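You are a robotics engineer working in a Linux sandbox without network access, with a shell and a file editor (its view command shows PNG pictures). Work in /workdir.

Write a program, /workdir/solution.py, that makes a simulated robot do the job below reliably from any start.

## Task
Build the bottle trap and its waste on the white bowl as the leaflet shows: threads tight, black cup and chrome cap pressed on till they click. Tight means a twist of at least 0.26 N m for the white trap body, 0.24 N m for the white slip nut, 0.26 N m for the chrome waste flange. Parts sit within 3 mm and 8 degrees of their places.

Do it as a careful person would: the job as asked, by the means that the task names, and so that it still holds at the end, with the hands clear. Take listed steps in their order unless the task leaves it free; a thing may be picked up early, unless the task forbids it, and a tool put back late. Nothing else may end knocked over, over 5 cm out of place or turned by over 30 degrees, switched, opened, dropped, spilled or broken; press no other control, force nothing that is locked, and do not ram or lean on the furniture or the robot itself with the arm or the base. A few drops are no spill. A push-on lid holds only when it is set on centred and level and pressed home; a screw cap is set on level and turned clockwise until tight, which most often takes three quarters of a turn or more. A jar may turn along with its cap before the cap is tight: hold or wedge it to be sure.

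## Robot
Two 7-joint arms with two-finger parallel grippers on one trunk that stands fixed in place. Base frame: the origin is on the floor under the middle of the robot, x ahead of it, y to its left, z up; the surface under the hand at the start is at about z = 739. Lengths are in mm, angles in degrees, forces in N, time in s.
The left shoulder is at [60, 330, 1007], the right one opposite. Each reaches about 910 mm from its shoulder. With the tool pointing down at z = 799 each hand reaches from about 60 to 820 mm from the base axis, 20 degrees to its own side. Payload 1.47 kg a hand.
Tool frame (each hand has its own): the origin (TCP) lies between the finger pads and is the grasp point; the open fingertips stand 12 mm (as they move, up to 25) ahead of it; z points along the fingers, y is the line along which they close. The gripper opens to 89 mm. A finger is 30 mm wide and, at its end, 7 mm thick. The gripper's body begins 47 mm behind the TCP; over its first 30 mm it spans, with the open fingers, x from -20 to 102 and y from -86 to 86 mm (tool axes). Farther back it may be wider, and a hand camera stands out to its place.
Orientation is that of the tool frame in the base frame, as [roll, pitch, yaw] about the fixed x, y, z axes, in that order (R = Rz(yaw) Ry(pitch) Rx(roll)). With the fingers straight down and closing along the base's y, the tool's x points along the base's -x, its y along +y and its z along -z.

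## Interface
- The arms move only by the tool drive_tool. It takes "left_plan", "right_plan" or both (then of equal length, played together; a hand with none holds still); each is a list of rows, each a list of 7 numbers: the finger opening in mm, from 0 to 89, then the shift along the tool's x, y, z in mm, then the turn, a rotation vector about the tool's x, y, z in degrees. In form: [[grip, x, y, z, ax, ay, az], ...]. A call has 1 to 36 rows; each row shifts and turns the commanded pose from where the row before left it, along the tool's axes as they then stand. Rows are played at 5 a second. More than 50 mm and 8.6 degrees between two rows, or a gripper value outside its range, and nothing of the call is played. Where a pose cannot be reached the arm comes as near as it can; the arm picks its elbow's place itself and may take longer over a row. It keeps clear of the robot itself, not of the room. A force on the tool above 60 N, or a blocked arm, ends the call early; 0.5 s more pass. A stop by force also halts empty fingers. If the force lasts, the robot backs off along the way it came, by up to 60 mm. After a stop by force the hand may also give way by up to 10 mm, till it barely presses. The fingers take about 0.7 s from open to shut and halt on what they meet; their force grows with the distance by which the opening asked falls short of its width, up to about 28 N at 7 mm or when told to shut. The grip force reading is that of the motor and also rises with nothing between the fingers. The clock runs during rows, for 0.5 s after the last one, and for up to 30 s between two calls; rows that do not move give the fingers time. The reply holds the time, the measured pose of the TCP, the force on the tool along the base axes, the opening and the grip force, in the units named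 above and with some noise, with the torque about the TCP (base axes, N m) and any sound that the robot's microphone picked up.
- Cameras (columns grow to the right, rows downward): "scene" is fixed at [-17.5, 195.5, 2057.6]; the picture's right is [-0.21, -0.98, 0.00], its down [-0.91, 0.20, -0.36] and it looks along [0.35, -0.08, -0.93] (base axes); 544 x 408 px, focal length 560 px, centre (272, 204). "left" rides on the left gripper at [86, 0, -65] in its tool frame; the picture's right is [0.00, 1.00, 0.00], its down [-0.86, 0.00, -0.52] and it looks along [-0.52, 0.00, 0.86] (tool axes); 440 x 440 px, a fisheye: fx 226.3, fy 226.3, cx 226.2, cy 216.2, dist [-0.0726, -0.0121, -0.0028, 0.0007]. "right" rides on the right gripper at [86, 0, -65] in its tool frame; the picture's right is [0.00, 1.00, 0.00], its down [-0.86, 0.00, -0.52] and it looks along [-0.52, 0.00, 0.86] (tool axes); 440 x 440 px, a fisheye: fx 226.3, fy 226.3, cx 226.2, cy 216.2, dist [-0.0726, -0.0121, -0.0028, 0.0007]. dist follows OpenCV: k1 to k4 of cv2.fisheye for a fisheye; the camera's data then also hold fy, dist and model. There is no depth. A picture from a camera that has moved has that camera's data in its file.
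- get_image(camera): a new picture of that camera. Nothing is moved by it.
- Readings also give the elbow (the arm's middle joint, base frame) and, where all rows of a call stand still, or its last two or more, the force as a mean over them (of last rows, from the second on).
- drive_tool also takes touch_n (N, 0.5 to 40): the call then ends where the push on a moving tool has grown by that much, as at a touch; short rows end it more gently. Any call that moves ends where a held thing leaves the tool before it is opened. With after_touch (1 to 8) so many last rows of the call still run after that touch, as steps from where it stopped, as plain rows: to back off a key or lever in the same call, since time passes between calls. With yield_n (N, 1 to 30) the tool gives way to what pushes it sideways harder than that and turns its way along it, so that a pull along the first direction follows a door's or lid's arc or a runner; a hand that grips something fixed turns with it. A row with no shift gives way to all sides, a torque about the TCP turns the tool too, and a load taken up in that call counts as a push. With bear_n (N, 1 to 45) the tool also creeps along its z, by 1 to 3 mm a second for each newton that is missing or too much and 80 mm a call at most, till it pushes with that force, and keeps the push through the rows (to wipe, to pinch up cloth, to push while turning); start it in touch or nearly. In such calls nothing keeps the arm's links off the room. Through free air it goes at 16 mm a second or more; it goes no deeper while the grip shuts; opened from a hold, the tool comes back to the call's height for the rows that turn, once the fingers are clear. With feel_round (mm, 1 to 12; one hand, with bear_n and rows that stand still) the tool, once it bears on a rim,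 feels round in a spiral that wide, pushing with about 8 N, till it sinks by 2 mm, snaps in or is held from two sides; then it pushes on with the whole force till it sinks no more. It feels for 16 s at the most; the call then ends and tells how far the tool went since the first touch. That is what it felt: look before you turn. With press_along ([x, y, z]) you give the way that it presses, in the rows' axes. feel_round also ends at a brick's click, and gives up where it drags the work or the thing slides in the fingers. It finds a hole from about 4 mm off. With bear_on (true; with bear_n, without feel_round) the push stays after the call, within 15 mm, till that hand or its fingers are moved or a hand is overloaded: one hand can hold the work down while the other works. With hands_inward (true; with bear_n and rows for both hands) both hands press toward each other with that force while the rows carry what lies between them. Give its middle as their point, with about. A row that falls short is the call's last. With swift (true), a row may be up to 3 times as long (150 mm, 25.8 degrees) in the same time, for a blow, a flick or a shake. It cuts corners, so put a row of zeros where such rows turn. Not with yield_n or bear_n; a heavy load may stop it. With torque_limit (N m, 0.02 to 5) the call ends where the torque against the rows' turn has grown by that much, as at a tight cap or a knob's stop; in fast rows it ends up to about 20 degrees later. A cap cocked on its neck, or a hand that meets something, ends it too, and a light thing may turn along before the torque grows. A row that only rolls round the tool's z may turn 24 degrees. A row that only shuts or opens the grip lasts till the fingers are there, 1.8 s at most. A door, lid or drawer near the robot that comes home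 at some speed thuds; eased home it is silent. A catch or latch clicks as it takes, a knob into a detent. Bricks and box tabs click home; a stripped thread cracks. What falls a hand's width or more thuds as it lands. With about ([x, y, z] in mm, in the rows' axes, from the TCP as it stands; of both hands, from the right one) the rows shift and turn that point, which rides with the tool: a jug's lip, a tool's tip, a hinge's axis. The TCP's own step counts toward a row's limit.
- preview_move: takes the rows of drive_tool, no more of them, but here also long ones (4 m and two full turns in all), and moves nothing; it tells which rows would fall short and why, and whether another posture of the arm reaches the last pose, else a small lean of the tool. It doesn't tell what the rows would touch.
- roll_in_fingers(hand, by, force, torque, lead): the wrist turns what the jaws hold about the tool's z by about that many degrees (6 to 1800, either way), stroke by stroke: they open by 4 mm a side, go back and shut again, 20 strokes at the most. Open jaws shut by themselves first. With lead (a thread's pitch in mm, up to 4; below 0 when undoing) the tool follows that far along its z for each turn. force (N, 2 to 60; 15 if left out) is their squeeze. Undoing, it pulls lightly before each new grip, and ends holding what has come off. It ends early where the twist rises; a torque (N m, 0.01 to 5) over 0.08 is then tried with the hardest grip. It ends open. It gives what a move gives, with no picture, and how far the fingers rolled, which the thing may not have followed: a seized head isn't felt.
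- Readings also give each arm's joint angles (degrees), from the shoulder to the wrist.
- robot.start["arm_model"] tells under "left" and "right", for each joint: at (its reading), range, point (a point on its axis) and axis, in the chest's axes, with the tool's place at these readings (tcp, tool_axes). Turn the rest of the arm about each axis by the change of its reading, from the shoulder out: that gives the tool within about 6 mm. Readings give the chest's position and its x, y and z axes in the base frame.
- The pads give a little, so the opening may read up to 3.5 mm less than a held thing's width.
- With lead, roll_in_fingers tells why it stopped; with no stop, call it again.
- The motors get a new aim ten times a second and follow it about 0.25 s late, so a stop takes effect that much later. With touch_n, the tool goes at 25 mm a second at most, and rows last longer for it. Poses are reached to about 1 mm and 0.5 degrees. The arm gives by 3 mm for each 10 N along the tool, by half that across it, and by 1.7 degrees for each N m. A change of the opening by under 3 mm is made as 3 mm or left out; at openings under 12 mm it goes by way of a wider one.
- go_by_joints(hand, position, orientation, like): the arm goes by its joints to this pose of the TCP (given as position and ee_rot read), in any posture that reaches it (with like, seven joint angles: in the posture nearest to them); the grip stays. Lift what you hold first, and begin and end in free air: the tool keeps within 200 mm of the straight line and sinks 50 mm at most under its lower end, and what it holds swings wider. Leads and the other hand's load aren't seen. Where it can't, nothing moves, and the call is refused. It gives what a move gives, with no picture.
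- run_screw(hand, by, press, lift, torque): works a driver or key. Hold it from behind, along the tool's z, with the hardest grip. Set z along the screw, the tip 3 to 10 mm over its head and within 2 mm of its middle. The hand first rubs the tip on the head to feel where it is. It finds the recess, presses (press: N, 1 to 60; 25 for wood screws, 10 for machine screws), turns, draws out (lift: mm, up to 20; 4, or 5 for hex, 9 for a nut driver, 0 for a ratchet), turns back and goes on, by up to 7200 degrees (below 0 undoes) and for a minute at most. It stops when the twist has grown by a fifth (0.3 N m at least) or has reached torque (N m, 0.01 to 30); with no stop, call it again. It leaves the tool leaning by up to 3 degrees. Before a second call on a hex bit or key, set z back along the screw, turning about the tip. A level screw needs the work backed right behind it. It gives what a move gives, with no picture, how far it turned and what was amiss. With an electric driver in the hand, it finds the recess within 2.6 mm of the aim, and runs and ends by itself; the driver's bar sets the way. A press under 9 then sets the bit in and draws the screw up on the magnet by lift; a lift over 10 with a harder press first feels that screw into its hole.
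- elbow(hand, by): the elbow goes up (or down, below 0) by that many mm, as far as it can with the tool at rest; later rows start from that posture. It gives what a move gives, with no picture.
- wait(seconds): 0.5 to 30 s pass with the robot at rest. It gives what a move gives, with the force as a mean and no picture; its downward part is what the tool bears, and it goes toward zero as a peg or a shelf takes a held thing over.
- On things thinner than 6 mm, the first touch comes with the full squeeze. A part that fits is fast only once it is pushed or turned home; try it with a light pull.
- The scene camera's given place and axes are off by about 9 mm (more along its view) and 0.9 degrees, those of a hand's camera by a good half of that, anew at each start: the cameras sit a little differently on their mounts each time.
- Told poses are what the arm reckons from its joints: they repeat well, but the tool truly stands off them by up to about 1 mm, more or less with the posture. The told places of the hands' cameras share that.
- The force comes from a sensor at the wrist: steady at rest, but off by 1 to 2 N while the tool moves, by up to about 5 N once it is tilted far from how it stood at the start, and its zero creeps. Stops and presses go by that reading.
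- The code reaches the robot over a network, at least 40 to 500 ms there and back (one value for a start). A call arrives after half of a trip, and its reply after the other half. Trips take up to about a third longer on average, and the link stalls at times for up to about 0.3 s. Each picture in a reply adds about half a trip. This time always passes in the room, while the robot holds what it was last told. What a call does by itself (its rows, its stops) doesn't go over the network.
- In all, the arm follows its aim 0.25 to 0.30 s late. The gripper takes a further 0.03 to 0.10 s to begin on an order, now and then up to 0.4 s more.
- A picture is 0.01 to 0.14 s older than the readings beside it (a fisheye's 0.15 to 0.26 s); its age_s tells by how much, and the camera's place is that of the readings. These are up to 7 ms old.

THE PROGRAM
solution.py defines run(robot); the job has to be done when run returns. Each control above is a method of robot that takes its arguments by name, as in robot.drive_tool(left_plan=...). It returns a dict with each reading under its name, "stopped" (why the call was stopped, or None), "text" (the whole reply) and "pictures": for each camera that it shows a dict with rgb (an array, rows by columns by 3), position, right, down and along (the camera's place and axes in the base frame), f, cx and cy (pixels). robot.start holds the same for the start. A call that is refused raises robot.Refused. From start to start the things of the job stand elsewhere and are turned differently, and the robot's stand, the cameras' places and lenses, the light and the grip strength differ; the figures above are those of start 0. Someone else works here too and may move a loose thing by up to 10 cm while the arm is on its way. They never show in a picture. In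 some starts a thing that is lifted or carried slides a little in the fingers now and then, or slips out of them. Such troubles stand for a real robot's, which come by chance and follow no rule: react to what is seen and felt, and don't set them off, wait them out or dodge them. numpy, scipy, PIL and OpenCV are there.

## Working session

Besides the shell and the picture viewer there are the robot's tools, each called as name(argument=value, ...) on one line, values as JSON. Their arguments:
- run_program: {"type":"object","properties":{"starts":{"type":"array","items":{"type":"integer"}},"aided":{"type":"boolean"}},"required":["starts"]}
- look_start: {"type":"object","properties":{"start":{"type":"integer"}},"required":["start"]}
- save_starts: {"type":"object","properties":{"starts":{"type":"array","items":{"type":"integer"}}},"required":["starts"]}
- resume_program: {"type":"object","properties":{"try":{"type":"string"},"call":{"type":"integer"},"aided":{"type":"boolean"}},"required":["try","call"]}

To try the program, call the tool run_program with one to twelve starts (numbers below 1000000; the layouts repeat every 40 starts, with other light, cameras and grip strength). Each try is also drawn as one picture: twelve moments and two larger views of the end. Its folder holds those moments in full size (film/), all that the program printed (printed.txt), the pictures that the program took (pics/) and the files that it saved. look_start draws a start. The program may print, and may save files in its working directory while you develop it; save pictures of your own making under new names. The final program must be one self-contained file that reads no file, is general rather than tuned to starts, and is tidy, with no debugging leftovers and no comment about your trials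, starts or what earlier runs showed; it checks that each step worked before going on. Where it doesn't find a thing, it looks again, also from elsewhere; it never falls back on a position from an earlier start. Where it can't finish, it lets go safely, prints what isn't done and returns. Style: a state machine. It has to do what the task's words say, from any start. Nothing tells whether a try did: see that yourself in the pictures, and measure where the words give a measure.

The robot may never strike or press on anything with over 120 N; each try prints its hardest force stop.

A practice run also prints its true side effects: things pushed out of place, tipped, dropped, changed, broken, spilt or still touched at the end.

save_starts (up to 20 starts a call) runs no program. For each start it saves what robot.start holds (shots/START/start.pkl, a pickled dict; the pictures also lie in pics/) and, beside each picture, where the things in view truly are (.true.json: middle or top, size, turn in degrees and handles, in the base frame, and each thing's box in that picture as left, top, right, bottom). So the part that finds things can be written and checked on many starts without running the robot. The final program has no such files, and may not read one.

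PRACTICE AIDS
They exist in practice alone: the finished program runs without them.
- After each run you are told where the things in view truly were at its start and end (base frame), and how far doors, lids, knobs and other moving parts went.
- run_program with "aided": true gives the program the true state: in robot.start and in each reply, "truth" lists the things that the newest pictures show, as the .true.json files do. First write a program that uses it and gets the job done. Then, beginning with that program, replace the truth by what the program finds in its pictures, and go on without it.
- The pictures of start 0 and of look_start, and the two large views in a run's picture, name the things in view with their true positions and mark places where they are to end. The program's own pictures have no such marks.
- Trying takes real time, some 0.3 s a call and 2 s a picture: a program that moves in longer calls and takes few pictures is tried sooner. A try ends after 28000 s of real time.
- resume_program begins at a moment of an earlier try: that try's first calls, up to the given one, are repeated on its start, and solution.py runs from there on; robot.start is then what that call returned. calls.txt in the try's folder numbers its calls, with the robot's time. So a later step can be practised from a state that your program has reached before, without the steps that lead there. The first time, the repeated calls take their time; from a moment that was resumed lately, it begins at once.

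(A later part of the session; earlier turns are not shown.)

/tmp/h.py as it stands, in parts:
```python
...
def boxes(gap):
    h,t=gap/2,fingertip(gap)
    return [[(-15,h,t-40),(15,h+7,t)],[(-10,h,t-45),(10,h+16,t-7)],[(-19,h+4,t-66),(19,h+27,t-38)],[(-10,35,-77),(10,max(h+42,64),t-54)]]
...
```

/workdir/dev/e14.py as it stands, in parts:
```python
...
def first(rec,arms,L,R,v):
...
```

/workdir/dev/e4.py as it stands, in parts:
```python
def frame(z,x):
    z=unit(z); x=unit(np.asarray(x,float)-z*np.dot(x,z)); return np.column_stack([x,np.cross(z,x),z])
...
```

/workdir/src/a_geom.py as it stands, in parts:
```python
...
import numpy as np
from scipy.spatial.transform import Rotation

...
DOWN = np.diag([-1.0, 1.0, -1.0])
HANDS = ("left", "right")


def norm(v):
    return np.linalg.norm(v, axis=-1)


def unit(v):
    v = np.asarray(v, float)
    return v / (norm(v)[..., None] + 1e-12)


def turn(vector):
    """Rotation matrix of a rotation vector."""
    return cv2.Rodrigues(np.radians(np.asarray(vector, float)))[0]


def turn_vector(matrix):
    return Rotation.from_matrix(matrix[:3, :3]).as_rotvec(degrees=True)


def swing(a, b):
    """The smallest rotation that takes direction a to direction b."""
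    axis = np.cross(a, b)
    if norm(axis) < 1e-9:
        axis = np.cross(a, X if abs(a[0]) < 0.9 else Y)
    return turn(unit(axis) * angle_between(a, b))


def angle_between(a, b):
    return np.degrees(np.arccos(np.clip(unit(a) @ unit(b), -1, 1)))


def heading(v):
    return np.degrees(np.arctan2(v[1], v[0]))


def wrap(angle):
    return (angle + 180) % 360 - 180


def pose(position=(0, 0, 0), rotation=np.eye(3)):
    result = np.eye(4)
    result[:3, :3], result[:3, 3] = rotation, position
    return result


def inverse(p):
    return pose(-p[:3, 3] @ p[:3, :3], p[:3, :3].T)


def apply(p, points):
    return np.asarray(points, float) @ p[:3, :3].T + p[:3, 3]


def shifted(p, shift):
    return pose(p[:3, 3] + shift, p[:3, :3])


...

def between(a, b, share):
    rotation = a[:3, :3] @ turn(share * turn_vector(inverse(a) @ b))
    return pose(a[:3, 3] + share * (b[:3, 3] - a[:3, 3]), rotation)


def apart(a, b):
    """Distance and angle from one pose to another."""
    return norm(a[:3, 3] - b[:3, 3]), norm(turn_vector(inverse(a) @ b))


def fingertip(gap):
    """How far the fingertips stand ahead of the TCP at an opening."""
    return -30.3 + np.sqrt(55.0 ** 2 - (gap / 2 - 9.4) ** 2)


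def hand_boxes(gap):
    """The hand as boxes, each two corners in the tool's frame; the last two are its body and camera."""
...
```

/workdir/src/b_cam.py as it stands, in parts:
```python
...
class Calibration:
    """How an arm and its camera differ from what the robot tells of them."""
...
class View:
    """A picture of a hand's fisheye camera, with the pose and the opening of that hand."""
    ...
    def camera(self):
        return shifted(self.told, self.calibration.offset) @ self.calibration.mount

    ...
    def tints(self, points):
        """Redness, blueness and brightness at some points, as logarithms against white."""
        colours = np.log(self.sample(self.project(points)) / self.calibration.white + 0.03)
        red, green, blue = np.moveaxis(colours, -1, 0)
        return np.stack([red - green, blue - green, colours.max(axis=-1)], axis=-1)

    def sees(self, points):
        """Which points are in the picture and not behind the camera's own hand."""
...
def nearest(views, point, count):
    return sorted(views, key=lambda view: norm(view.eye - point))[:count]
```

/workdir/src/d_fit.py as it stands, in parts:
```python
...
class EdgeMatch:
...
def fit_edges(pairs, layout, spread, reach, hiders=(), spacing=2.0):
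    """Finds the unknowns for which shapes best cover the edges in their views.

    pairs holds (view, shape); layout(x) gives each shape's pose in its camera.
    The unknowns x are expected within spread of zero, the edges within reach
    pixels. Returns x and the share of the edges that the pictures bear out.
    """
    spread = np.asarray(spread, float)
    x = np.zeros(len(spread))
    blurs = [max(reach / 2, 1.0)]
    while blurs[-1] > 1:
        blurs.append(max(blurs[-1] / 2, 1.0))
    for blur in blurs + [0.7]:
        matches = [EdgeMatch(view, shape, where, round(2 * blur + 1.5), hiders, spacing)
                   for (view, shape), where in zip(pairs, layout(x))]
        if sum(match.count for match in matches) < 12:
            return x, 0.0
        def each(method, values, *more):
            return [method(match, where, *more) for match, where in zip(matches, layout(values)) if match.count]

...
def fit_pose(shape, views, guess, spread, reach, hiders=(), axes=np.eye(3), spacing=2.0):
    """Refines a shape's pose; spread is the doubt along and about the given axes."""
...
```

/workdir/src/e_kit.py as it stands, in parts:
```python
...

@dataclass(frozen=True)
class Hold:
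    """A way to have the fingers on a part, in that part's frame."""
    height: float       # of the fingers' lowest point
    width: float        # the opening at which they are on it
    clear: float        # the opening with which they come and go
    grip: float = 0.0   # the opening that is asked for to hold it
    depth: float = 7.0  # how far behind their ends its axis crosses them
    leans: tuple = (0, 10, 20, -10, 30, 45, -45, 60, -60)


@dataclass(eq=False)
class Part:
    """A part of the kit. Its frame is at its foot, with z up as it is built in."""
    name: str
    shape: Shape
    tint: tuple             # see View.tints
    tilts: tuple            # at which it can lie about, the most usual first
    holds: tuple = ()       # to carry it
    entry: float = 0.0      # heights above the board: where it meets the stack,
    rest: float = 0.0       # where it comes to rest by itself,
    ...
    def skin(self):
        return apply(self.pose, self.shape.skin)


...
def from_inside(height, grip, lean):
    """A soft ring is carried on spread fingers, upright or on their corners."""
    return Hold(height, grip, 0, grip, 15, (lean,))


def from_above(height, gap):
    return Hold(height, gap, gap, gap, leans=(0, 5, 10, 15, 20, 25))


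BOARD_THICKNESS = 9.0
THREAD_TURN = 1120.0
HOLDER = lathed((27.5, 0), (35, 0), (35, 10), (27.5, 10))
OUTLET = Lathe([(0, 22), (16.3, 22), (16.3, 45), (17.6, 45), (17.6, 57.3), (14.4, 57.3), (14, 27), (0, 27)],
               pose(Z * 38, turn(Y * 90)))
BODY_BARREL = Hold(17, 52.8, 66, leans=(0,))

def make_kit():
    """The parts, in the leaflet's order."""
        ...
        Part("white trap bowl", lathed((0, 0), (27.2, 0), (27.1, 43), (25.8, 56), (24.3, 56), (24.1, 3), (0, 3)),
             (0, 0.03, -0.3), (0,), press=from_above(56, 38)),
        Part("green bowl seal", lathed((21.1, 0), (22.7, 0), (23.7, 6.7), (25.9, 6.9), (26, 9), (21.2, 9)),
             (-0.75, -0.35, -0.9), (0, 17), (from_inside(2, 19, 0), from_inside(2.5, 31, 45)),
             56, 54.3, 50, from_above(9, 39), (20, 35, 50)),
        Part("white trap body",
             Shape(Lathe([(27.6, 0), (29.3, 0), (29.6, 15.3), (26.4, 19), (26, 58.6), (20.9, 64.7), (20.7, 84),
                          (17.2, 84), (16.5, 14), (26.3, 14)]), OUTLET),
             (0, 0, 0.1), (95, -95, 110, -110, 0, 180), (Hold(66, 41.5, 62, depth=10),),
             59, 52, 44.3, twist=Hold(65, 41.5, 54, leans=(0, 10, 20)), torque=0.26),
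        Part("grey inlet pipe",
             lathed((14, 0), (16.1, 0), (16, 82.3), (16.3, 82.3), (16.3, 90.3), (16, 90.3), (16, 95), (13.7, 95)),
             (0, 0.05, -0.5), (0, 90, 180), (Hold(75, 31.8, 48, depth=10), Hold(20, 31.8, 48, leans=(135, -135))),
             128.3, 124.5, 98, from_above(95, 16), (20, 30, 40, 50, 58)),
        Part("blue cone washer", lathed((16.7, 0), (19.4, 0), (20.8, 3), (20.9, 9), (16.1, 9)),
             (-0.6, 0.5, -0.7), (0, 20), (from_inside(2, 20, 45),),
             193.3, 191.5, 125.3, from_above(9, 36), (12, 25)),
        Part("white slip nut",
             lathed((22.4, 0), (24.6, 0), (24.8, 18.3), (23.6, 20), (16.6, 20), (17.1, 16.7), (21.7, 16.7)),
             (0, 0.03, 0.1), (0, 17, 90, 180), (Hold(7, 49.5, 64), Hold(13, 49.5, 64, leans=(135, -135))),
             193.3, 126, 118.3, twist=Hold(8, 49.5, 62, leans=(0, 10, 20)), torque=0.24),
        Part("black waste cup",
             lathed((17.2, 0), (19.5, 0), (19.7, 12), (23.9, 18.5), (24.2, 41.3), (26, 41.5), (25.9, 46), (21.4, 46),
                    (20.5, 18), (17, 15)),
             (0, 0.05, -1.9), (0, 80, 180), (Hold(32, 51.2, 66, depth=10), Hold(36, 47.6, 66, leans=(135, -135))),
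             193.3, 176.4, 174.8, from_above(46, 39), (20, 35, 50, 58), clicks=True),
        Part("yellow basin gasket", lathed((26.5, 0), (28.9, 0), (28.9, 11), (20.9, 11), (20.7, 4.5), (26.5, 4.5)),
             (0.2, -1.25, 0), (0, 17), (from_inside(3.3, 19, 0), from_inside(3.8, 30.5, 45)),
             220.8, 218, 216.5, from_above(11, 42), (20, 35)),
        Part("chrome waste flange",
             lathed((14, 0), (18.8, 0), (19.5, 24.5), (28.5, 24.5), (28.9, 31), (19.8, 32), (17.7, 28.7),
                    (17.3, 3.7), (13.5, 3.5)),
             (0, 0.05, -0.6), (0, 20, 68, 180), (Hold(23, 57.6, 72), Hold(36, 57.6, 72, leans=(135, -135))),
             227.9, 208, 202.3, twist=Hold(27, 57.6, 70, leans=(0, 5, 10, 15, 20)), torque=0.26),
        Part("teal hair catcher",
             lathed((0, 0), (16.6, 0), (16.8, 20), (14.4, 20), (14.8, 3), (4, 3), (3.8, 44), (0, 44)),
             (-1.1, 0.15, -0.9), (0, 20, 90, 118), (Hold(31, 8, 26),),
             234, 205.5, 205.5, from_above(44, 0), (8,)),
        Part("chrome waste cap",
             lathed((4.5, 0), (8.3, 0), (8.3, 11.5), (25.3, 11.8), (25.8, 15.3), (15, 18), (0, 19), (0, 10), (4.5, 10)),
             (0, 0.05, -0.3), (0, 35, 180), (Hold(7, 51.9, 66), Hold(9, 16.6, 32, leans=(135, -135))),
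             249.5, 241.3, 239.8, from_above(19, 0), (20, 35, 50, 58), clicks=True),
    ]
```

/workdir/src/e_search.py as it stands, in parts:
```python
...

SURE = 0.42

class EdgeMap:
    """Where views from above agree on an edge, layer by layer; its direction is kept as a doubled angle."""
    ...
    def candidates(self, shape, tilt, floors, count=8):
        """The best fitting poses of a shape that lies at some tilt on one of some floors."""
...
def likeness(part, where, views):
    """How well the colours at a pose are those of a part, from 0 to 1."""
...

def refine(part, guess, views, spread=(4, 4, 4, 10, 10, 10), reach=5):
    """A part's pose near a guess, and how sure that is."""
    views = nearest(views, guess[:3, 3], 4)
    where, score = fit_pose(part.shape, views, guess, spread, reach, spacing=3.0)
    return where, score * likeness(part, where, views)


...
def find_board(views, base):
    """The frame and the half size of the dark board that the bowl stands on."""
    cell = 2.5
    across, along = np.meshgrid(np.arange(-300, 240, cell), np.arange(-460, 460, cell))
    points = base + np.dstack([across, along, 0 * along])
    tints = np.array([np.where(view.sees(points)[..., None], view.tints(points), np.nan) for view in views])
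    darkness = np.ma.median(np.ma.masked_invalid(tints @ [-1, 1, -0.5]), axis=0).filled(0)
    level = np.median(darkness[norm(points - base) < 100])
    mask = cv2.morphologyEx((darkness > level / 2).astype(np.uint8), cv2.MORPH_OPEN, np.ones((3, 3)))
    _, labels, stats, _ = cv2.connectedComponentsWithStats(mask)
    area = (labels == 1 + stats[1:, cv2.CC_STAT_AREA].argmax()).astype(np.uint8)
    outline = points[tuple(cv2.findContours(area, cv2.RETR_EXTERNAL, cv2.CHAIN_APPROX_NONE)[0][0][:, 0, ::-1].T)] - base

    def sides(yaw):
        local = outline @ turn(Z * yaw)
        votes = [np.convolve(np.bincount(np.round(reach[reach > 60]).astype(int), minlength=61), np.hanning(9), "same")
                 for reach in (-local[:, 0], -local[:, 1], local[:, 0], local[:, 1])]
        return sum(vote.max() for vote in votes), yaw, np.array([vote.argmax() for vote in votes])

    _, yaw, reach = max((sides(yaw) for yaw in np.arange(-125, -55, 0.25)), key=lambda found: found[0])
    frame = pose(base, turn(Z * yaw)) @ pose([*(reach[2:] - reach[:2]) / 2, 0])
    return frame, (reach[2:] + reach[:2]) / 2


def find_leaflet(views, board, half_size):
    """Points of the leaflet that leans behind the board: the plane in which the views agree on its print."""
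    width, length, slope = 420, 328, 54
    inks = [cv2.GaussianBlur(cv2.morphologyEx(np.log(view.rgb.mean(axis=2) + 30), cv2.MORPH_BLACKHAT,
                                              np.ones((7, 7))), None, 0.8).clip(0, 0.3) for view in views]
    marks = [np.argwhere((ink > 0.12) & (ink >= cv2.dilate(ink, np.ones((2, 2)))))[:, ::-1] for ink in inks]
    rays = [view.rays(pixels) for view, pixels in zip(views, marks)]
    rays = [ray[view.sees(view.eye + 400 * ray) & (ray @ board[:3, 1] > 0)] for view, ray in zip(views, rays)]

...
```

View /workdir/dev/v.png

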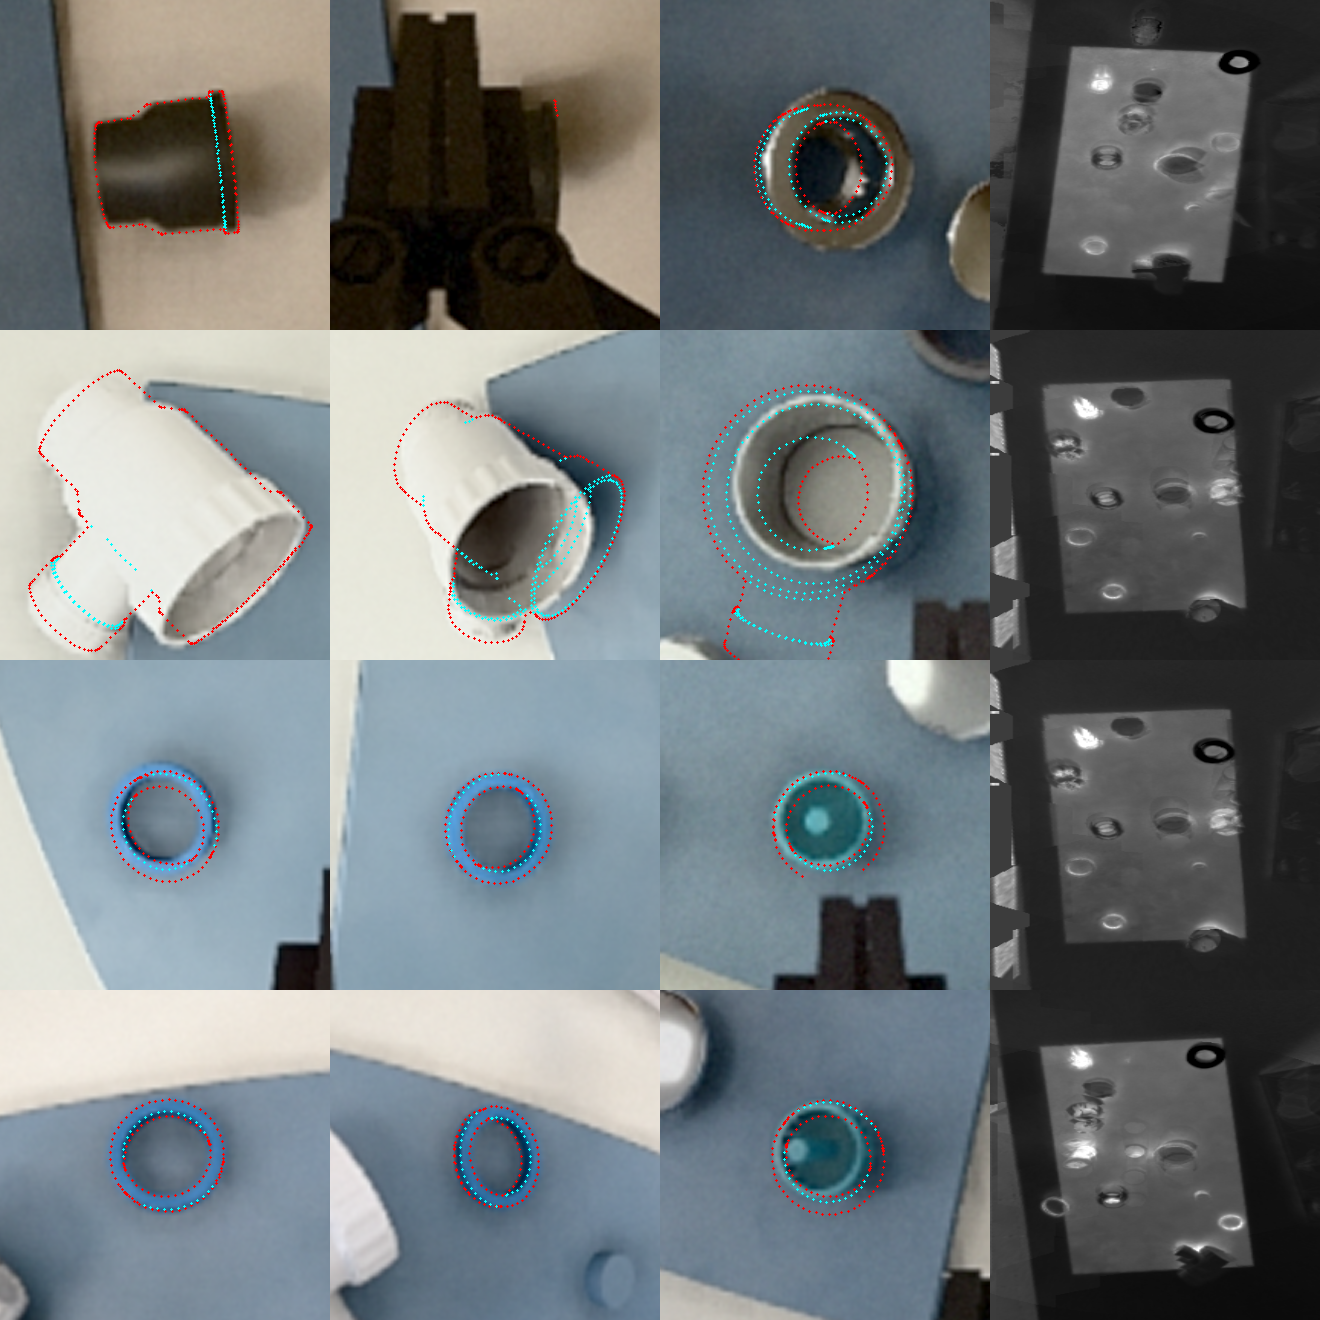

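```bash
cd /workdir && python3 - <<'E'
import re
s=open('src/b_cam.py').read()
s=s.replace("self.calibration.white + 0.03)","self.calibration.white + 0.12)")
open('src/b_cam.py','w').write(s)
s=open('src/e_search.py').read()
a=s.index('def refine('); b=s.index('def find_leaflet')
s=s[:a]+'''def rated_fit(part, views, guess, spread, reach=5, **options):
    """How sure it is that a part lies near a guess, and its pose there."""
    where, score = fit_pose(part.shape, views, guess, spread, reach, **options)
    return score * likeness(part, where, views), where


def refine(part, views, guess, level):
    """Like rated_fit, for a loose part: it lies flat on the board or the table unless the views say otherwise."""
    views = nearest(views, guess[:3, 3], 4)
    score, where = rated_fit(part, views, guess, (4, 4, 4, 10, 10, 10), spacing=3.0)
    if tilt_of(where) < 25:
        foot = apply(where, part.shape.middle) - part.shape.middle
        foot[2] = min((level, level - BOARD_THICKNESS), key=lambda floor: abs(floor - foot[2]))
        flat_score, flat = rated_fit(part, views, pose(foot, upright(where)), (2, 2, 0, 0, 0, 5), 3, spacing=3.0)
        if flat_score > 0.9 * score:
            return max(score, flat_score), flat
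    return score, where


def sightings(part, edge_map, views, level, taken):
    """Where a part may lie: pairs of how sure that is and the pose."""
    for tilt in part.tilts:
        guesses = [(score * likeness(part, where, nearest(views, where[:3, 3], 2)), where)
                   for score, where in edge_map.candidates(part.shape, tilt, (level, level - BOARD_THICKNESS))
                   if site_of(part, where, taken) is None]
        for _, guess in sorted(guesses, key=first, reverse=True)[:3 if tilt == part.tilts[0] else 2]:
            score, where = refine(part, views, guess, level)
            yield score * (1.0 if abs(tilt_of(where) - part.tilts[0]) < 30 else 0.9), where


def site_of(part, where, sites):
    """The number of the site at which a part's middle lies, or None."""
    middle = apply(where, part.shape.middle)
    return next((number for number, site in enumerate(sites) if norm((middle - site)[:2]) < 33), None)


def find_parts(parts, views, centre, reach, taken):
    """Poses of the parts that are seen round a point at the board's level, off the sites that are taken."""
    edge_map = EdgeMap(views, centre - [*reach, BOARD_THICKNESS], centre + [*reach, TALLEST])
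    options = [(score, row, where) for row, part in enumerate(parts)
               for score, where in sightings(part, edge_map, views, centre[2], taken) if score > SURE]
    sites, poses = list(taken), {}
    scores = np.zeros((len(parts), len(taken) + len(options)))
    for score, row, where in sorted(options, key=first, reverse=True):
        if site_of(parts[row], where, sites) is None:
            sites.append(apply(where, parts[row].shape.middle))
        cell = row, site_of(parts[row], where, sites)
        if cell[1] >= len(taken) and cell not in poses:
            scores[cell], poses[cell] = score ** 2, where
    return {parts[cell[0]]: poses[cell] for cell in zip(*linear_sum_assignment(scores, True)) if cell in poses}


def find_board(views, base):
    """The frame and the half size of the dark, bluish board that the bowl stands on."""
    cell = 2.0
    lengthwise, crosswise = np.arange(-440, 441, cell), np.arange(-250, 251, cell)
    points = apply(pose(base, turn(-Z * 90)), np.dstack(np.meshgrid(lengthwise, crosswise, 0)))
    shades = [np.where(view.sees(points), view.tints(points) @ [-1, 1, -0.5], np.nan) for view in views]
    shade = np.ma.median(np.ma.masked_invalid(shades), axis=0).filled(0)

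    def sides(yaw):
        matrix = cv2.getRotationMatrix2D((len(lengthwise) // 2, len(crosswise) // 2), yaw, 1)
        image = cv2.warpAffine(shade, matrix, shade.shape[::-1], borderMode=cv2.BORDER_REPLICATE)
        rises = (np.diff(image[np.abs(crosswise + 40) < 130], axis=1).clip(-0.3, 0.3).mean(axis=0),
                 np.diff(image[:, np.abs(lengthwise) < 290], axis=0).clip(-0.3, 0.3).mean(axis=1))
        sharpness, limits = 0, []
        for rise, places in zip(rises, (lengthwise, crosswise)):
            for sense in (-1, 1):
                fall = -sense * rise * (sense * places[1:] > 60)
                sharpness += fall.max()
                limits.append(places[fall.argmax()] + cell / 2)
        return sharpness, yaw, np.reshape(limits, (2, 2))

    _, yaw, limits = max((sides(yaw) for yaw in np.arange(-25, 25, 0.25)), key=first)
    return pose(base, turn(Z * (yaw - 90))) @ pose([*limits.mean(axis=1), 0]), np.diff(limits)[:, 0] / 2


'''+s[b:].replace("key=lambda found: found[0]","key=first")
s=s.replace("SURE = 0.42","SURE = 0.35")
open('src/e_search.py','w').write(s)
s=open('src/a_geom.py').read()
s=s.replace("from scipy.spatial.transform","from scipy.optimize import linear_sum_assignment\nfrom scipy.spatial import cKDTree\nfrom scipy.spatial.transform")
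s=s.replace("def norm(v):","def first(items):\n    return items[0]\n\n\ndef norm(v):")
s=s.replace("def between(a, b, share):",'''def tilt_of(p):
    return angle_between(p[:3, 2], Z)


def upright(p):
    """The rotation of a pose, with its tilt taken out."""
    return swing(p[:3, 2], Z) @ p[:3, :3]


def between(a, b, share):''')
open('src/a_geom.py','w').write(s)
s=open('src/d_fit.py').read()
s=s.replace("spread = np.asarray(spread, float)\n","spread = np.maximum(spread, 1e-3)\n")
open('src/d_fit.py','w').write(s.rstrip('\n')+'\n\n\n')

s=open('src/e_kit.py').read()
a=s.index('@dataclass(frozen=True)'); b=s.index('@dataclass(eq=False)')
s=s[:a]+'''@dataclass(frozen=True)
class Hold:
    """A way to have the fingers on a part, in that part's frame."""
    height: float        # up to which the fingers reach along its axis
    width: float         # the opening at which they are on it
    clear: float         # the opening with which they come and go
    grip: float = 0.0    # the opening that is asked for to hold it
    depth: float = 7.0   # how far behind their ends its axis crosses them; None: at their foremost corner
    leans: tuple = (0, 10, 20, -10, 30, -20, 45, -45, 60, -60)

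    def tool(self, azimuth, lean):
        """The tool's pose; a positive lean lifts the camera."""
        rotation = turn(Z * azimuth) @ DOWN @ turn(Y * lean)
        tip = fingertip(self.width)
        corner = rotation @ [-12 * np.sign(lean * (90 - abs(lean))), 0, tip - 3]
        on_axis = corner if self.depth is None else rotation[:, 2] * (tip - self.depth)
        return pose([*-on_axis[:2], self.height - corner[2] + 3 * np.sign(90 - abs(lean))], rotation)


'''+s[b:]
s=s.replace("return Hold(height, grip, 0, grip, 15, (lean,))","return Hold(height, grip, 0, grip, None, (lean,))")
s=s.replace('''def from_above(height, gap):
    return Hold(height, gap, gap, gap, leans=(0, 5, 10, 15, 20, 25))''','''def from_above(height, gap):
    return Hold(height, gap, gap, gap, None, (0, 5, 10, 15, 20, 25))


def from_below(height, width):
    """For a part that stands on its head."""
    return Hold(height, width, width + 16, leans=(135, -135, 120, -120))''')
s=s.replace("Hold(20, 31.8, 48, leans=(135, -135))","from_below(20, 31.8)").replace("Hold(13, 49.5, 64, leans=(135, -135))","from_below(15, 49.5)").replace("Hold(36, 47.6, 66, leans=(135, -135))","from_below(37, 47.6)").replace("Hold(36, 57.6, 72, leans=(135, -135))","from_below(18, 38)").replace("Hold(9, 16.6, 32, leans=(135, -135))","from_below(10, 16.6)")
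s=s.replace("BODY_BARREL = Hold(17, 52.8, 66, leans=(0,))","""BODY_BARREL = Hold(18, 52.8, 66)
OUTLET_HOLD = Hold(32.7, 34.4, 56, leans=(40, 45, 30, 20))
CUP_HOLD = Hold(4, 47.6, 70, depth=10, leans=(-78,))""")
s=s.replace("BOARD_THICKNESS = 9.0\n","BOARD_THICKNESS = 9.0\nTALLEST = 99.0\n")
s=s.replace("(95, -95, 110, -110, 0, 180)","(95, -95, 108, -108, 120, -120, 0)").replace("(0, 35, 180)","(0, 35, 65, 180)")
open('src/e_kit.py','w').write(s)
E
cat > src/f_arm.py <<'E'
# -------------------------------------------------------------------- arms

class Setback(Exception):
    """A step didn't work out."""


class Link:
    """The robot's controls, with their latest readings and the number of clicks heard."""

    def __init__(self, robot):
        self.robot, self.readings, self.clicks = robot, robot.start, 0

    def call(self, control, **arguments):
        try:
            reply = getattr(self.robot, control)(**arguments)
        except self.robot.Refused as refusal:
            raise Setback(f"{control} was refused: {refusal}") from refusal
        if "left_position" in reply:
            self.readings = reply
        self.clicks += any(line.startswith("heard") and ("snap" in line or "click" in line)
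                           for line in reply["text"].splitlines())
        return reply


class Kinematics:
    """An arm's joints, for postures with the elbow up."""

    STIFFNESS = np.array([1.5, 1.5, 1.0, 1.0, 1.0, 0.8, 0.8]) * 1e6

    def __init__(self, model, chest):
        self.rest = np.array(model["at"])
        self.low, self.high = np.array(model["range"]).T
        self.points = apply(chest, model["point"])
        self.axes = unit(model["axis"]) @ chest[:3, :3].T
        axes = Rotation.from_matrix(np.transpose(model["tool_axes"])).as_matrix()
        self.tool = chest @ pose(model["tcp"], axes)
        self.shoulder = self.points[0]

    def forward(self, joints):
        """The tool's pose, and each joint's place and axis."""
        rotation, shift, points, axes = np.eye(3), np.zeros(3), [], []
        for point, axis, angle in zip(self.points, self.axes, joints - self.rest):
            points.append(rotation @ point + shift)
            axes.append(rotation @ axis)
            rotation = rotation @ turn(axis * angle)
            shift = points[-1] - rotation @ point
        return pose(shift, rotation) @ self.tool, np.array(points), np.array(axes)

    def give(self, joints, force):
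        """The shift and the turn by which the tool yields to a force."""
        tool, points, axes = self.forward(joints)
        levers, along = tool[:3, 3] - points, tool[:3, 2]
        bends = axes * (np.sum(np.cross(levers, force) * axes, axis=1) / self.STIFFNESS)[:, None]
        shift = np.cross(bends, levers).sum(axis=0) + 0.15 * (force + along * (force @ along))
        return shift, np.degrees(bends.sum(axis=0))

    def strain(self, joints):
        """How awkward a posture is; infinite near a joint's limit, at full stretch or close to the trunk."""
        wrist = self.forward(joints)[1][5] - self.shoulder
        spare = np.minimum(joints - self.low, self.high - joints).min()
        if spare < 12 or norm(wrist) > 638 or norm(wrist[:2]) < 225 or wrist[0] < 150:
            return np.inf
        excesses = [(norm(wrist) - 560) / 50, (300 - norm(wrist[:2])) / 50, (220 - wrist[0]) / 50,
                    abs(joints[4]) / 80, (25 - abs(joints[5])) / 20, (abs(joints[5]) - 100) / 30, abs(joints[6]) / 140]
        return np.sum(np.maximum(excesses, 0) ** 2)

    def solve(self, target, seed=None):
        """Joint angles for a pose, near a seed if there is one; or None."""
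        wrist, sense = apply(target, -247 * Z) - self.shoulder, np.sign(self.axes[0, 2])
        if norm(wrist) > 755:
            return None
        roll = wrap(heading(swing(target[:3, 2], -Z) @ target[:3, 0]) - heading(wrist))
        joints = np.array([sense * heading(wrist), 20, 0, 90, 0, 70, -sense * roll] if seed is None else seed)
        free = [0, 1, 3, 4, 5, 6]
        for _ in range(25):
            tool, points, axes = self.forward(joints)
            error = np.r_[(target[:3, 3] - tool[:3, 3]) / 5, turn_vector(target @ inverse(tool))]
            if norm(error) < 0.05:
                if seed is None:
                    flipped = joints * [1, 1, 1, 1, 1, -1, 1] + [0, 0, 0, 0, 180, 0, 180]
                    joints = min(wrap(joints), wrap(flipped), key=self.strain)
                return joints if self.strain(joints) < np.inf else None
            slopes = np.hstack([np.cross(axes, tool[:3, 3] - points) * np.radians(1) / 5, axes])[free]
            step = np.linalg.solve(slopes @ slopes.T + 1e-3 * np.eye(6), slopes @ error)
            joints[free] += step * min(1, 25 / np.abs(step).max())
            joints[3] = max(joints[3], 35)
        return None


class Arm:
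    """One arm: its readings, the pose that it was last told, what it carries, and its camera."""

    def __init__(self, link, name):
        self.link, self.name = link, name
        start = link.robot.start
        chest = pose(start["chest position"], np.transpose(start["chest axes"]))
        self.kinematics = Kinematics(start["arm_model"][name], chest)
        self.calibration = Calibration()
        self.side = np.sign(self.kinematics.shoulder[1])
        self.home = pose(self.kinematics.shoulder + [300, 110 * self.side, 80], turn(Z * (180 + 20 * self.side)) @ DOWN)
        self.aim, self.grip = self.tool, 89.0
        self.load, self.way_out = None, None

    def read(self, what):
        return np.array(self.link.readings[f"{self.name}_{what}"], float)

    @property
    def told_tool(self):
        return pose(self.read("position"), Rotation.from_euler("xyz", self.read("ee_rot"), degrees=True).as_matrix())

    @property
    def tool(self):
        return shifted(self.told_tool, self.calibration.offset)

    @property
    def joints(self):
        return self.read("joint angles")

    @property
    def gap(self):
        return float(self.read("finger_gap"))

    def outward(self, point):
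        return unit((point - self.kinematics.shoulder) * [1, 1, 0])

    def _ending(self, reply):
        """How a move ended: "done", "felt" at the touch or twist asked for, or "lost" as a thing left the tool."""
        stopped = reply["stopped"] or ""
        short = apart(self.aim, self.tool)[0] if "out of reach" in reply["text"] else 0
        if stopped or short:
            self.aim = self.tool
        if "left the tool" in stopped:
            return "lost"
        if "asked" in stopped:
            return "felt"
        if stopped or short > 20:
            raise Setback(f"the {self.name} arm didn't get there: {stopped or 'out of reach'}")
        return "done"

    def play(self, poses, **guard):
        """Plays one row for each pose, and tells how that ended."""
        for start in range(0, len(poses), 36):
            rows = []
            for target in poses[start:start + 36]:
                step = inverse(self.aim) @ target
                shift, twist = step[:3, 3].round(1), turn_vector(step).round(1)
                rows.append([float(value) for value in (self.grip, *shift, *twist)])
                self.aim = self.aim @ pose(shift, turn(twist))
            ending = self._ending(self.link.call("drive_tool", **{f"{self.name}_plan": rows}, **guard))
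            if ending != "done":
                return ending
        return "done"

    def move(self, target, step=30.0, **guard):
        """Moves straight to a pose; tells if the guard ended the move."""
        for _ in range(3):
            distance, angle = apart(self.aim, target)
            count = int(max(distance / step, angle / 8.2)) + 1
            ending = self.play([between(self.aim, target, (row + 1) / count) for row in range(count)], **guard)
            if ending != "lost":
                return ending == "felt"
        raise Setback(f"the {self.name} arm is stopped again and again")

    def feel(self, target, step=3.0):
        """Moves slowly toward a pose; tells if it touched something on the way."""
        return self.move(target, step, touch_n=4)

    def roll(self, angle):
        count = int(abs(angle) / 23) + 1
        target = self.aim @ pose(rotation=turn(Z * angle))
        if self.play([self.aim @ pose(rotation=turn(Z * angle * (row + 1) / count)) for row in range(count)]) == "lost":
            self.roll((turn_vector(inverse(self.aim) @ target)[2] * np.sign(angle) + 5) % 360 * np.sign(angle))

    def swing_to(self, target, joints):
        angles = Rotation.from_matrix(target[:3, :3]).as_euler("xyz", degrees=True)
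        for _ in range(3):
            reply = self.link.call("go_by_joints", hand=self.name, orientation=angles.tolist(), like=joints.tolist(),
                                   position=(target[:3, 3] - self.calibration.offset).tolist())
            self.aim = target
            if self._ending(reply) != "lost":
                return
        raise Setback(f"the {self.name} arm is stopped again and again")

    def loaded(self, target, push):
        """The aim that keeps the tool at a pose while it pushes down."""
        shift, bend = self.kinematics.give(self.joints, Z * push)
        return pose(target[:3, 3] - shift, turn(-bend) @ target[:3, :3])

    def set_grip(self, opening):
        if opening != self.grip:
            self.grip = opening
            self.move(self.aim)

    def settle(self):
        """Lets the unloaded arm come to rest; later moves are reckoned from where it then stands."""
        self.link.call("wait", seconds=0.5)
        self.aim = self.tool

    def look(self):
        self.settle()
        picture = self.link.call("get_image", camera=self.name)["pictures"][self.name]
        return View(picture, self.told_tool, self.gap, self.calibration)


E
cat > src/g_plan.py <<'E'
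# ---------------------------------------------------------------- planning

TABLE = 739.0
STAND_OFF = 48.0
AZIMUTHS = range(0, 360, 15)


@dataclass
class Load:
    """A part in the fingers, with its pose in the tool's frame."""
    part: Part
    hold: Hold
    in_tool: np.ndarray


class Bench:
    """What is known of the work place."""

    def __init__(self):
        self.kit = make_kit()
        self.stack = self.kit[:1]
        self.level = TABLE + BOARD_THICKNESS
        self.board, self.half_size = np.eye(4), np.full(2, np.inf)
        self.leaflet = np.empty((0, 3))

    @property
    def loose(self):
        return self.kit[len(self.stack):]

    @property
    def highest(self):
        return max(self.stack, key=lambda part: part.home + part.shape.height)

    def on_stack(self, height, yaw=0.0):
        """The pose on the stack's axis at a height above the board."""
        return pose([*self.highest.pose[:2, 3], self.level + height], turn(Z * yaw))

    def floor(self, points):
        """The height of the board or the table under some points."""
        on_board = np.all(np.abs(apply(inverse(self.board), points)[..., :2]) < self.half_size, axis=-1)
        return self.level - BOARD_THICKNESS * ~on_board

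    def free_spots(self, part, near):
        """Places on the board with room for a part, the best first."""
        reach = self.half_size - 55
        spots = apply(self.board, np.mgrid[-reach[0]:reach[0]:15, -reach[1]:reach[1] - 30:15, 0:1].reshape(3, -1).T)
        others = [other.skin for other in self.kit if other.pose is not None and other is not part]
        room = cKDTree(np.concatenate(others)[:, :2]).query(spots[:, :2])[0]
        merit = (np.minimum(room, 80) + np.minimum(norm(spots - self.on_stack(0)[:3, 3]), 170)
                 - 0.05 * norm(spots - near) - 0.1 * np.abs(spots[:, 0] - 480))
        chosen = []
        for spot in spots[np.argsort(-merit)]:
            if len(chosen) < 4 and all(norm(spot - other) > 50 for other in chosen):
                chosen.append(spot)
        return chosen


class Room:
    """The free space for one arm, with the fingers at some openings.

    The fingers and the load may touch the parts that are worked on.
    """

    def __init__(self, bench, arm, gaps, work=(), other=None):
        self.bench, self.arm = bench, arm
        self.boxes = np.concatenate([hand_boxes(gap) for gap in gaps])
        self.is_finger = self.boxes[:, 1, 2] > 0
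        self.corners = np.array([list(itertools.product(*box.T)) for box in self.boxes])
        self.load = apply(arm.load.in_tool, arm.load.part.shape.skin[::3]) if arm.load else np.empty((0, 3))
        placed = [part for part in bench.kit if part.pose is not None]
        self.work = np.concatenate([np.empty((0, 3))] + [part.skin for part in placed if part in work])
        things = [bench.leaflet] + [part.skin for part in placed if part not in work]
        if other is not None:
            shares = np.mgrid[0:1:5j, 0:1:5j, 0:1:6j].reshape(3, -1).T
            things += [apply(other.tool, low + shares * (high - low)) for low, high in hand_boxes(other.gap)]
        self.things = cKDTree(np.concatenate(things))

    @staticmethod
    def _distance(boxes, points):
        points = points[np.all((points > boxes.min(axis=(0, 1)) - 30) & (points < boxes.max(axis=(0, 1)) + 30), axis=1)]
        outside = np.maximum(np.maximum(boxes[:, :1] - points, points - boxes[:, 1:]), 0)
        return np.sqrt(np.einsum("ijk,ijk->ij", outside, outside).min(initial=900))

    def clearance(self, tool, joints):
        """How far arm, hand and load keep from everything; no more than 30 mm is told."""
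        places = self.arm.kinematics.forward(joints)[1]
        limbs = np.vstack([apply(tool, np.outer([-190, -220, -250], Z)), np.linspace(places[6], places[5], 4)[1:],
                           np.linspace(places[5], places[3], 9)[1:]])
        radii = np.where(np.arange(len(limbs)) < 3, 46, 62)
        corners, load = apply(tool, self.corners), apply(tool, self.load)
        heights = (corners[..., 2] - self.bench.floor(corners)).min(axis=1)
        return min(self._distance(self.boxes, apply(inverse(tool), self.things.data)),
                   8 * self._distance(self.boxes[~self.is_finger], apply(inverse(tool), self.work)),
                   np.where(self.is_finger, 30 * (heights + 0.5), heights).min(),
                   np.min(np.minimum(self.things.query(limbs)[0], limbs[:, 2] - self.bench.level) - radii),
                   self.things.query(load, distance_upper_bound=30)[0].min(initial=30))

    def headroom(self, tool):
        """How far hand and load are above the tallest of the loose parts."""
        points = apply(tool, np.vstack([*self.corners, self.load]))
        return points[:, 2].min() - self.bench.level - TALLEST

    def cost(self, tool, way_out=np.zeros(3)):
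        """How bad it is to work at a pose that is reached and left along a shift; infinite if it can't be done."""
        joints, strain, clearance = None, 0, np.inf
        for share in np.linspace(0, 1, int(norm(way_out) / 40 + 1.9)):
            there = shifted(tool, share * way_out)
            joints = self.arm.kinematics.solve(there, joints)
            if joints is None or (clearance := min(clearance, self.clearance(there, joints))) < 3:
                return np.inf
            strain = max(strain, self.arm.kinematics.strain(joints))
        return strain + (max(0, 25 - clearance) / 10) ** 2 + np.abs(joints - self.arm.joints).max() / 300

    def exits(self, tool, joints):
        """Places in free air that straight moves join to a pose: the distance, the pose and the joints of each."""
        least = min(self.clearance(tool, joints) - 2, 8)
        back = -self.arm.outward(tool[:3, 3])
        away = unit((tool[:3, 3] - self.bench.on_stack(0)[:3, 3]) * [1, 1, 0] + back)
        found = []
        for detour, direction in enumerate(unit([Z, Z + back, Z + away, -tool[:3, 2], back])):
            posture, wanted = joints, 20 * bool(detour)
            for distance in range(0, 321, 20):
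                there = shifted(tool, distance * direction)
                posture = self.arm.kinematics.solve(there, posture) if distance else joints
                if posture is None or (clearance := self.clearance(there, posture)) < least:
                    break
                if distance >= wanted and clearance > 18 and self.headroom(there) > 10:
                    found.append((distance + 15 * detour, there, posture))
                    wanted = distance + 60
        return found

    def can_swing(self, start, end, margin, headroom):
        """If the way from one posture to another is clear, with all joints turning steadily."""
        forward = self.arm.kinematics.forward
        a, b = forward(start)[0][:3, 3], forward(end)[0][:3, 3]
        count = int(norm(a - b) / 20 + np.abs(end - start).max() / 10) + 2
        for share in sorted(np.linspace(0, 1, count + 1), key=lambda share: abs(share - 0.5)):
            joints = start + share * (end - start)
            tool = forward(joints)[0]
            if (norm(tool[:3, 3] - a - share * (b - a)) > 180 or tool[2, 3] < min(a[2], b[2]) - 40
                    or self.headroom(tool) < headroom or self.clearance(tool, joints) < margin):
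                return False
        return True


class Pilot:
    """Takes the arms to their places and to viewpoints, round everything that is known."""

    def __init__(self, link, bench):
        self.bench = bench
        self.arms = [Arm(link, name) for name in HANDS]
        self.random, self.variety = np.random.default_rng(0), 0.0

    def other(self, arm):
        return self.arms[arm is self.arms[0]]

    def nearer(self, point):
        return min(self.arms, key=lambda arm: norm(point - arm.kinematics.shoulder))

    def best(self, room, poses, way_out=lambda tool: np.zeros(3)):
        """The least cost among some poses, and that pose. After a setback, chance has a say."""
        return min(((room.cost(tool, way_out(tool)) + self.variety * self.random.random(), tool) for tool in poses),
                   key=first, default=(np.inf, None))

    def choose(self, purpose, *arguments):
        cost, tool = self.best(*arguments)
        if cost == np.inf:
            raise Setback(f"there is no way to {purpose}")
        return tool

    def go(self, arm, target, opening=None, alone=True):
        """Takes an arm to a pose in free air, where it arrives with some opening."""
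        if alone:
            self.park(self.other(arm))
        self.back_out(arm)
        gaps = arm.gap, arm.gap if opening is None else opening
        leaving, both, arriving = (Room(self.bench, arm, some, other=self.other(arm))
                                   for some in (gaps[:1], gaps, gaps[1:]))
        goal = arm.kinematics.solve(target)
        if goal is None:
            raise Setback(f"the {arm.name} arm doesn't reach there")
        if apart(arm.tool, target)[0] < 160 and both.can_swing(arm.joints, goal, 12, -TALLEST):
            stops = [(target, goal)]
        else:
            (way_up, _), *stops = self._route(both, leaving.exits(arm.aim, arm.joints), arriving.exits(target, goal))
            if apart(arm.aim, way_up)[0] > 1:
                arm.move(way_up)
        arm.set_grip(arm.grip if opening is None else opening)
        for there, joints in stops:
            if np.abs(joints - arm.joints).max() > 3:
                arm.swing_to(there, joints)
        if max(apart(arm.aim, target)) > 0.3:
            arm.move(target, 16)

    @staticmethod
    def _route(room, starts, ends):
        """Poses and postures from one of some places to one of others, by way of the arm's home if need be."""
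        home = 0, room.arm.home, room.arm.kinematics.solve(room.arm.home)
        clear = {}

        def is_clear(a, b):
            if (id(a), id(b)) not in clear:
                clear[id(a), id(b)] = room.can_swing(a[2], b[2], 15, 0)
            return clear[id(a), id(b)]

        pairs = sorted(itertools.product(starts, ends), key=lambda pair: pair[0][0] + pair[1][0])
        for route in pairs + [(start, home, end) for start, end in pairs]:
            if all(map(is_clear, route, route[1:])):
                return [stop[1:] for stop in route]
        raise Setback(f"there is no clear way for the {room.arm.name} arm")

    @staticmethod
    def back_out(arm):
        """Draws an arm back from its work, the way it came."""
        way_out, arm.way_out = arm.way_out, None
        if way_out is not None:
            arm.move(shifted(arm.aim, way_out), 12)

    def park(self, arm):
        if apart(arm.tool, arm.home)[0] > 20:
            self.go(arm, arm.home, alone=False)

    def look_at(self, arm, point, distance, views=()):
        """A view of a point from about some distance before the TCP, from another side than the views so far."""
        outward = arm.outward(point)
        room, options = Room(self.bench, arm, [arm.gap]), []
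        for further, lean in itertools.product((0, 50, 110, 180), (0, 15, -15, 30, 45, 60)):
            penalty = further / 50 + abs(lean) / 25
            if penalty < min(options, key=first, default=[np.inf])[0]:
                rotations = [turn(np.cross(outward, Z) * lean) @ turn(Z * yaw) @ DOWN for yaw in AZIMUTHS[::2]]
                poses = [pose(point - rotation[:, 2] * (distance + further), rotation) for rotation in rotations]
                wanted = 75 * np.arctan2(CAMERA[0], distance + further - CAMERA[2])
                cost, tool = self.best(room, [tool for tool in poses if all(
                    angle_between(apply(tool, CAMERA) - point, view.eye - point) > wanted for view in views)])
                options.append((cost + penalty, tool))
        cost, tool = min(options, key=first)
        if cost == np.inf:
            raise Setback("there is no viewpoint within reach")
        self.go(arm, tool)
        return arm.look()

    def look_down(self, arm, eyes):
        """Views straight down, from as near to each of some places as the camera gets."""
        views = []
        for eye in eyes:
            room, outward = Room(self.bench, arm, [0]), arm.outward(eye)
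            rotations = [turn(Z * (heading(outward) + 180 + yaw)) @ DOWN @ turn(Y * lean)
                         for yaw, lean in ((0, 31), (0, 15), (50, 20), (-50, 20), (140, 15), (-140, 15))]
            for shift in (0, 60 * outward, -60 * outward, 80 * Z, -130 * outward, 130 * outward):
                cost, tool = self.best(room, [pose(eye + shift - rotation @ CAMERA, rotation) for rotation in rotations])
                if cost < 4:
                    self.go(arm, tool, 0)
                    views.append(arm.look())
                    break
        return views


E
sed -i 's/^HANDS = ("left", "right")/HANDS = ("left", "right")\nCAMERA = np.array([86.0, 0.0, -65.0])/' src/a_geom.py
grep -h -o -E "stopped[^]]{0,200}" runs/01[89]*/log.txt | sed -E 's/[0-9]+/N/g' | sort | uniq -c | sort -rn | head; grep -h -i "reach" runs/*/log.txt runs/*/printed.txt | head -3
```

```text
     37 stopped in row N (right hand): the force on the tool changed by as much as was asked; the commanded pose now l'
     30 stopped in row N (right hand): the force on the tool changed by as much as was asked; the commanded pose now '
     19 stopped in row N (right hand): the held thing left the tool; the commanded pose is now the measured one'
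     14 stopped in row N (left hand): the force on the tool changed by as much as was asked; the commanded pose now li'
     14 stopped in row N (left hand): the force on the tool changed by as much as was asked; the commanded pose now l'
      9 stopped in row N (left hand): the held thing left the tool; the commanded pose is now the measured one'
      5 stopped in row N (right hand): the torque grew by the amount asked; the commanded pose is now the measured one'
      5 stopped in row N (right hand): the torque grew by the amount asked; the commanded pose is now the measured on'
      3 stopped in row N (left hand): the torque grew by the amount asked; the commanded pose is now the measured one'
      2 stopped in row N (left hand): the arm was blocked (arm near the robot's body); the commanded pose is now the m"
  # 61 drive_tool ['right hand out of reach, approached as far as the arm can: row 2 (row 2: joint 2, 4 at its end (1 is at the sh']
  # 59 drive_tool ['right hand out of reach, approached as far as the arm can: row 4 (row 4: joint 4 at its end (1 is at the shoul']
  # 61 drive_tool ['right hand out of reach, approached as far as the arm can: row 1 (row 1: joint 2, 4 at its end (1 is at the sh']
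```

```bash
cd /workdir && grep -h -o -E "commanded pose now li.{0,200}" runs/*/printed.txt runs/*/log.txt | awk '{print length, $0}' | sort -rn | head -3; grep -h -o -E "out of reach.{0,400}" runs/*/printed.txt | awk '{print length, $0}' | sort -rn | head -2;  grep -h -o -E ".{0,80}passed its limit.{0,300}" runs/*/printed.txt runs/*/log.txt| head -2; grep -n "stopped" dev/e[1-6].py dev/lib0.py | head
```

```text
76 commanded pose now lies on the row's line, as far along as the tool got 60.6
76 commanded pose now lies on the row's line, as far along as the tool got 53.3
76 commanded pose now lies on the row's line, as far along as the tool got 46.0
118 out of reach, approached as far as the arm can: row 6 (row 6: the arm is stretched; short by 7.0 mm and 5.0 degrees)']
118 out of reach, approached as far as the arm can: row 5 (row 5: the arm is stretched; short by 4.0 mm and 3.0 degrees)']
: 1, the hardest at 60 N', 'stopped in row 8 (left hand): the force on the tool passed its limit at 60 N (the readings are from after the ']
 2, the hardest at 89 N', 'stopped in row 10 (left hand): the force on the tool passed its limit at 89 N (the readings are from after the']
dev/e2.py:8:        print(g,r['right_finger_gap'],r['right_position'],r['right_contact_force'],r['stopped'],r['time_s'])
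dev/lib0.py:40:            if r['stopped']: print('STOP',r['stopped'][:70]); break
dev/lib0.py:43:        if (e>3 or ea>2) and not r['stopped']: print('SHORT',h,p,p1,ea,[l[:200] for l in r['text'].split('\n') if 'reach' in l])
```

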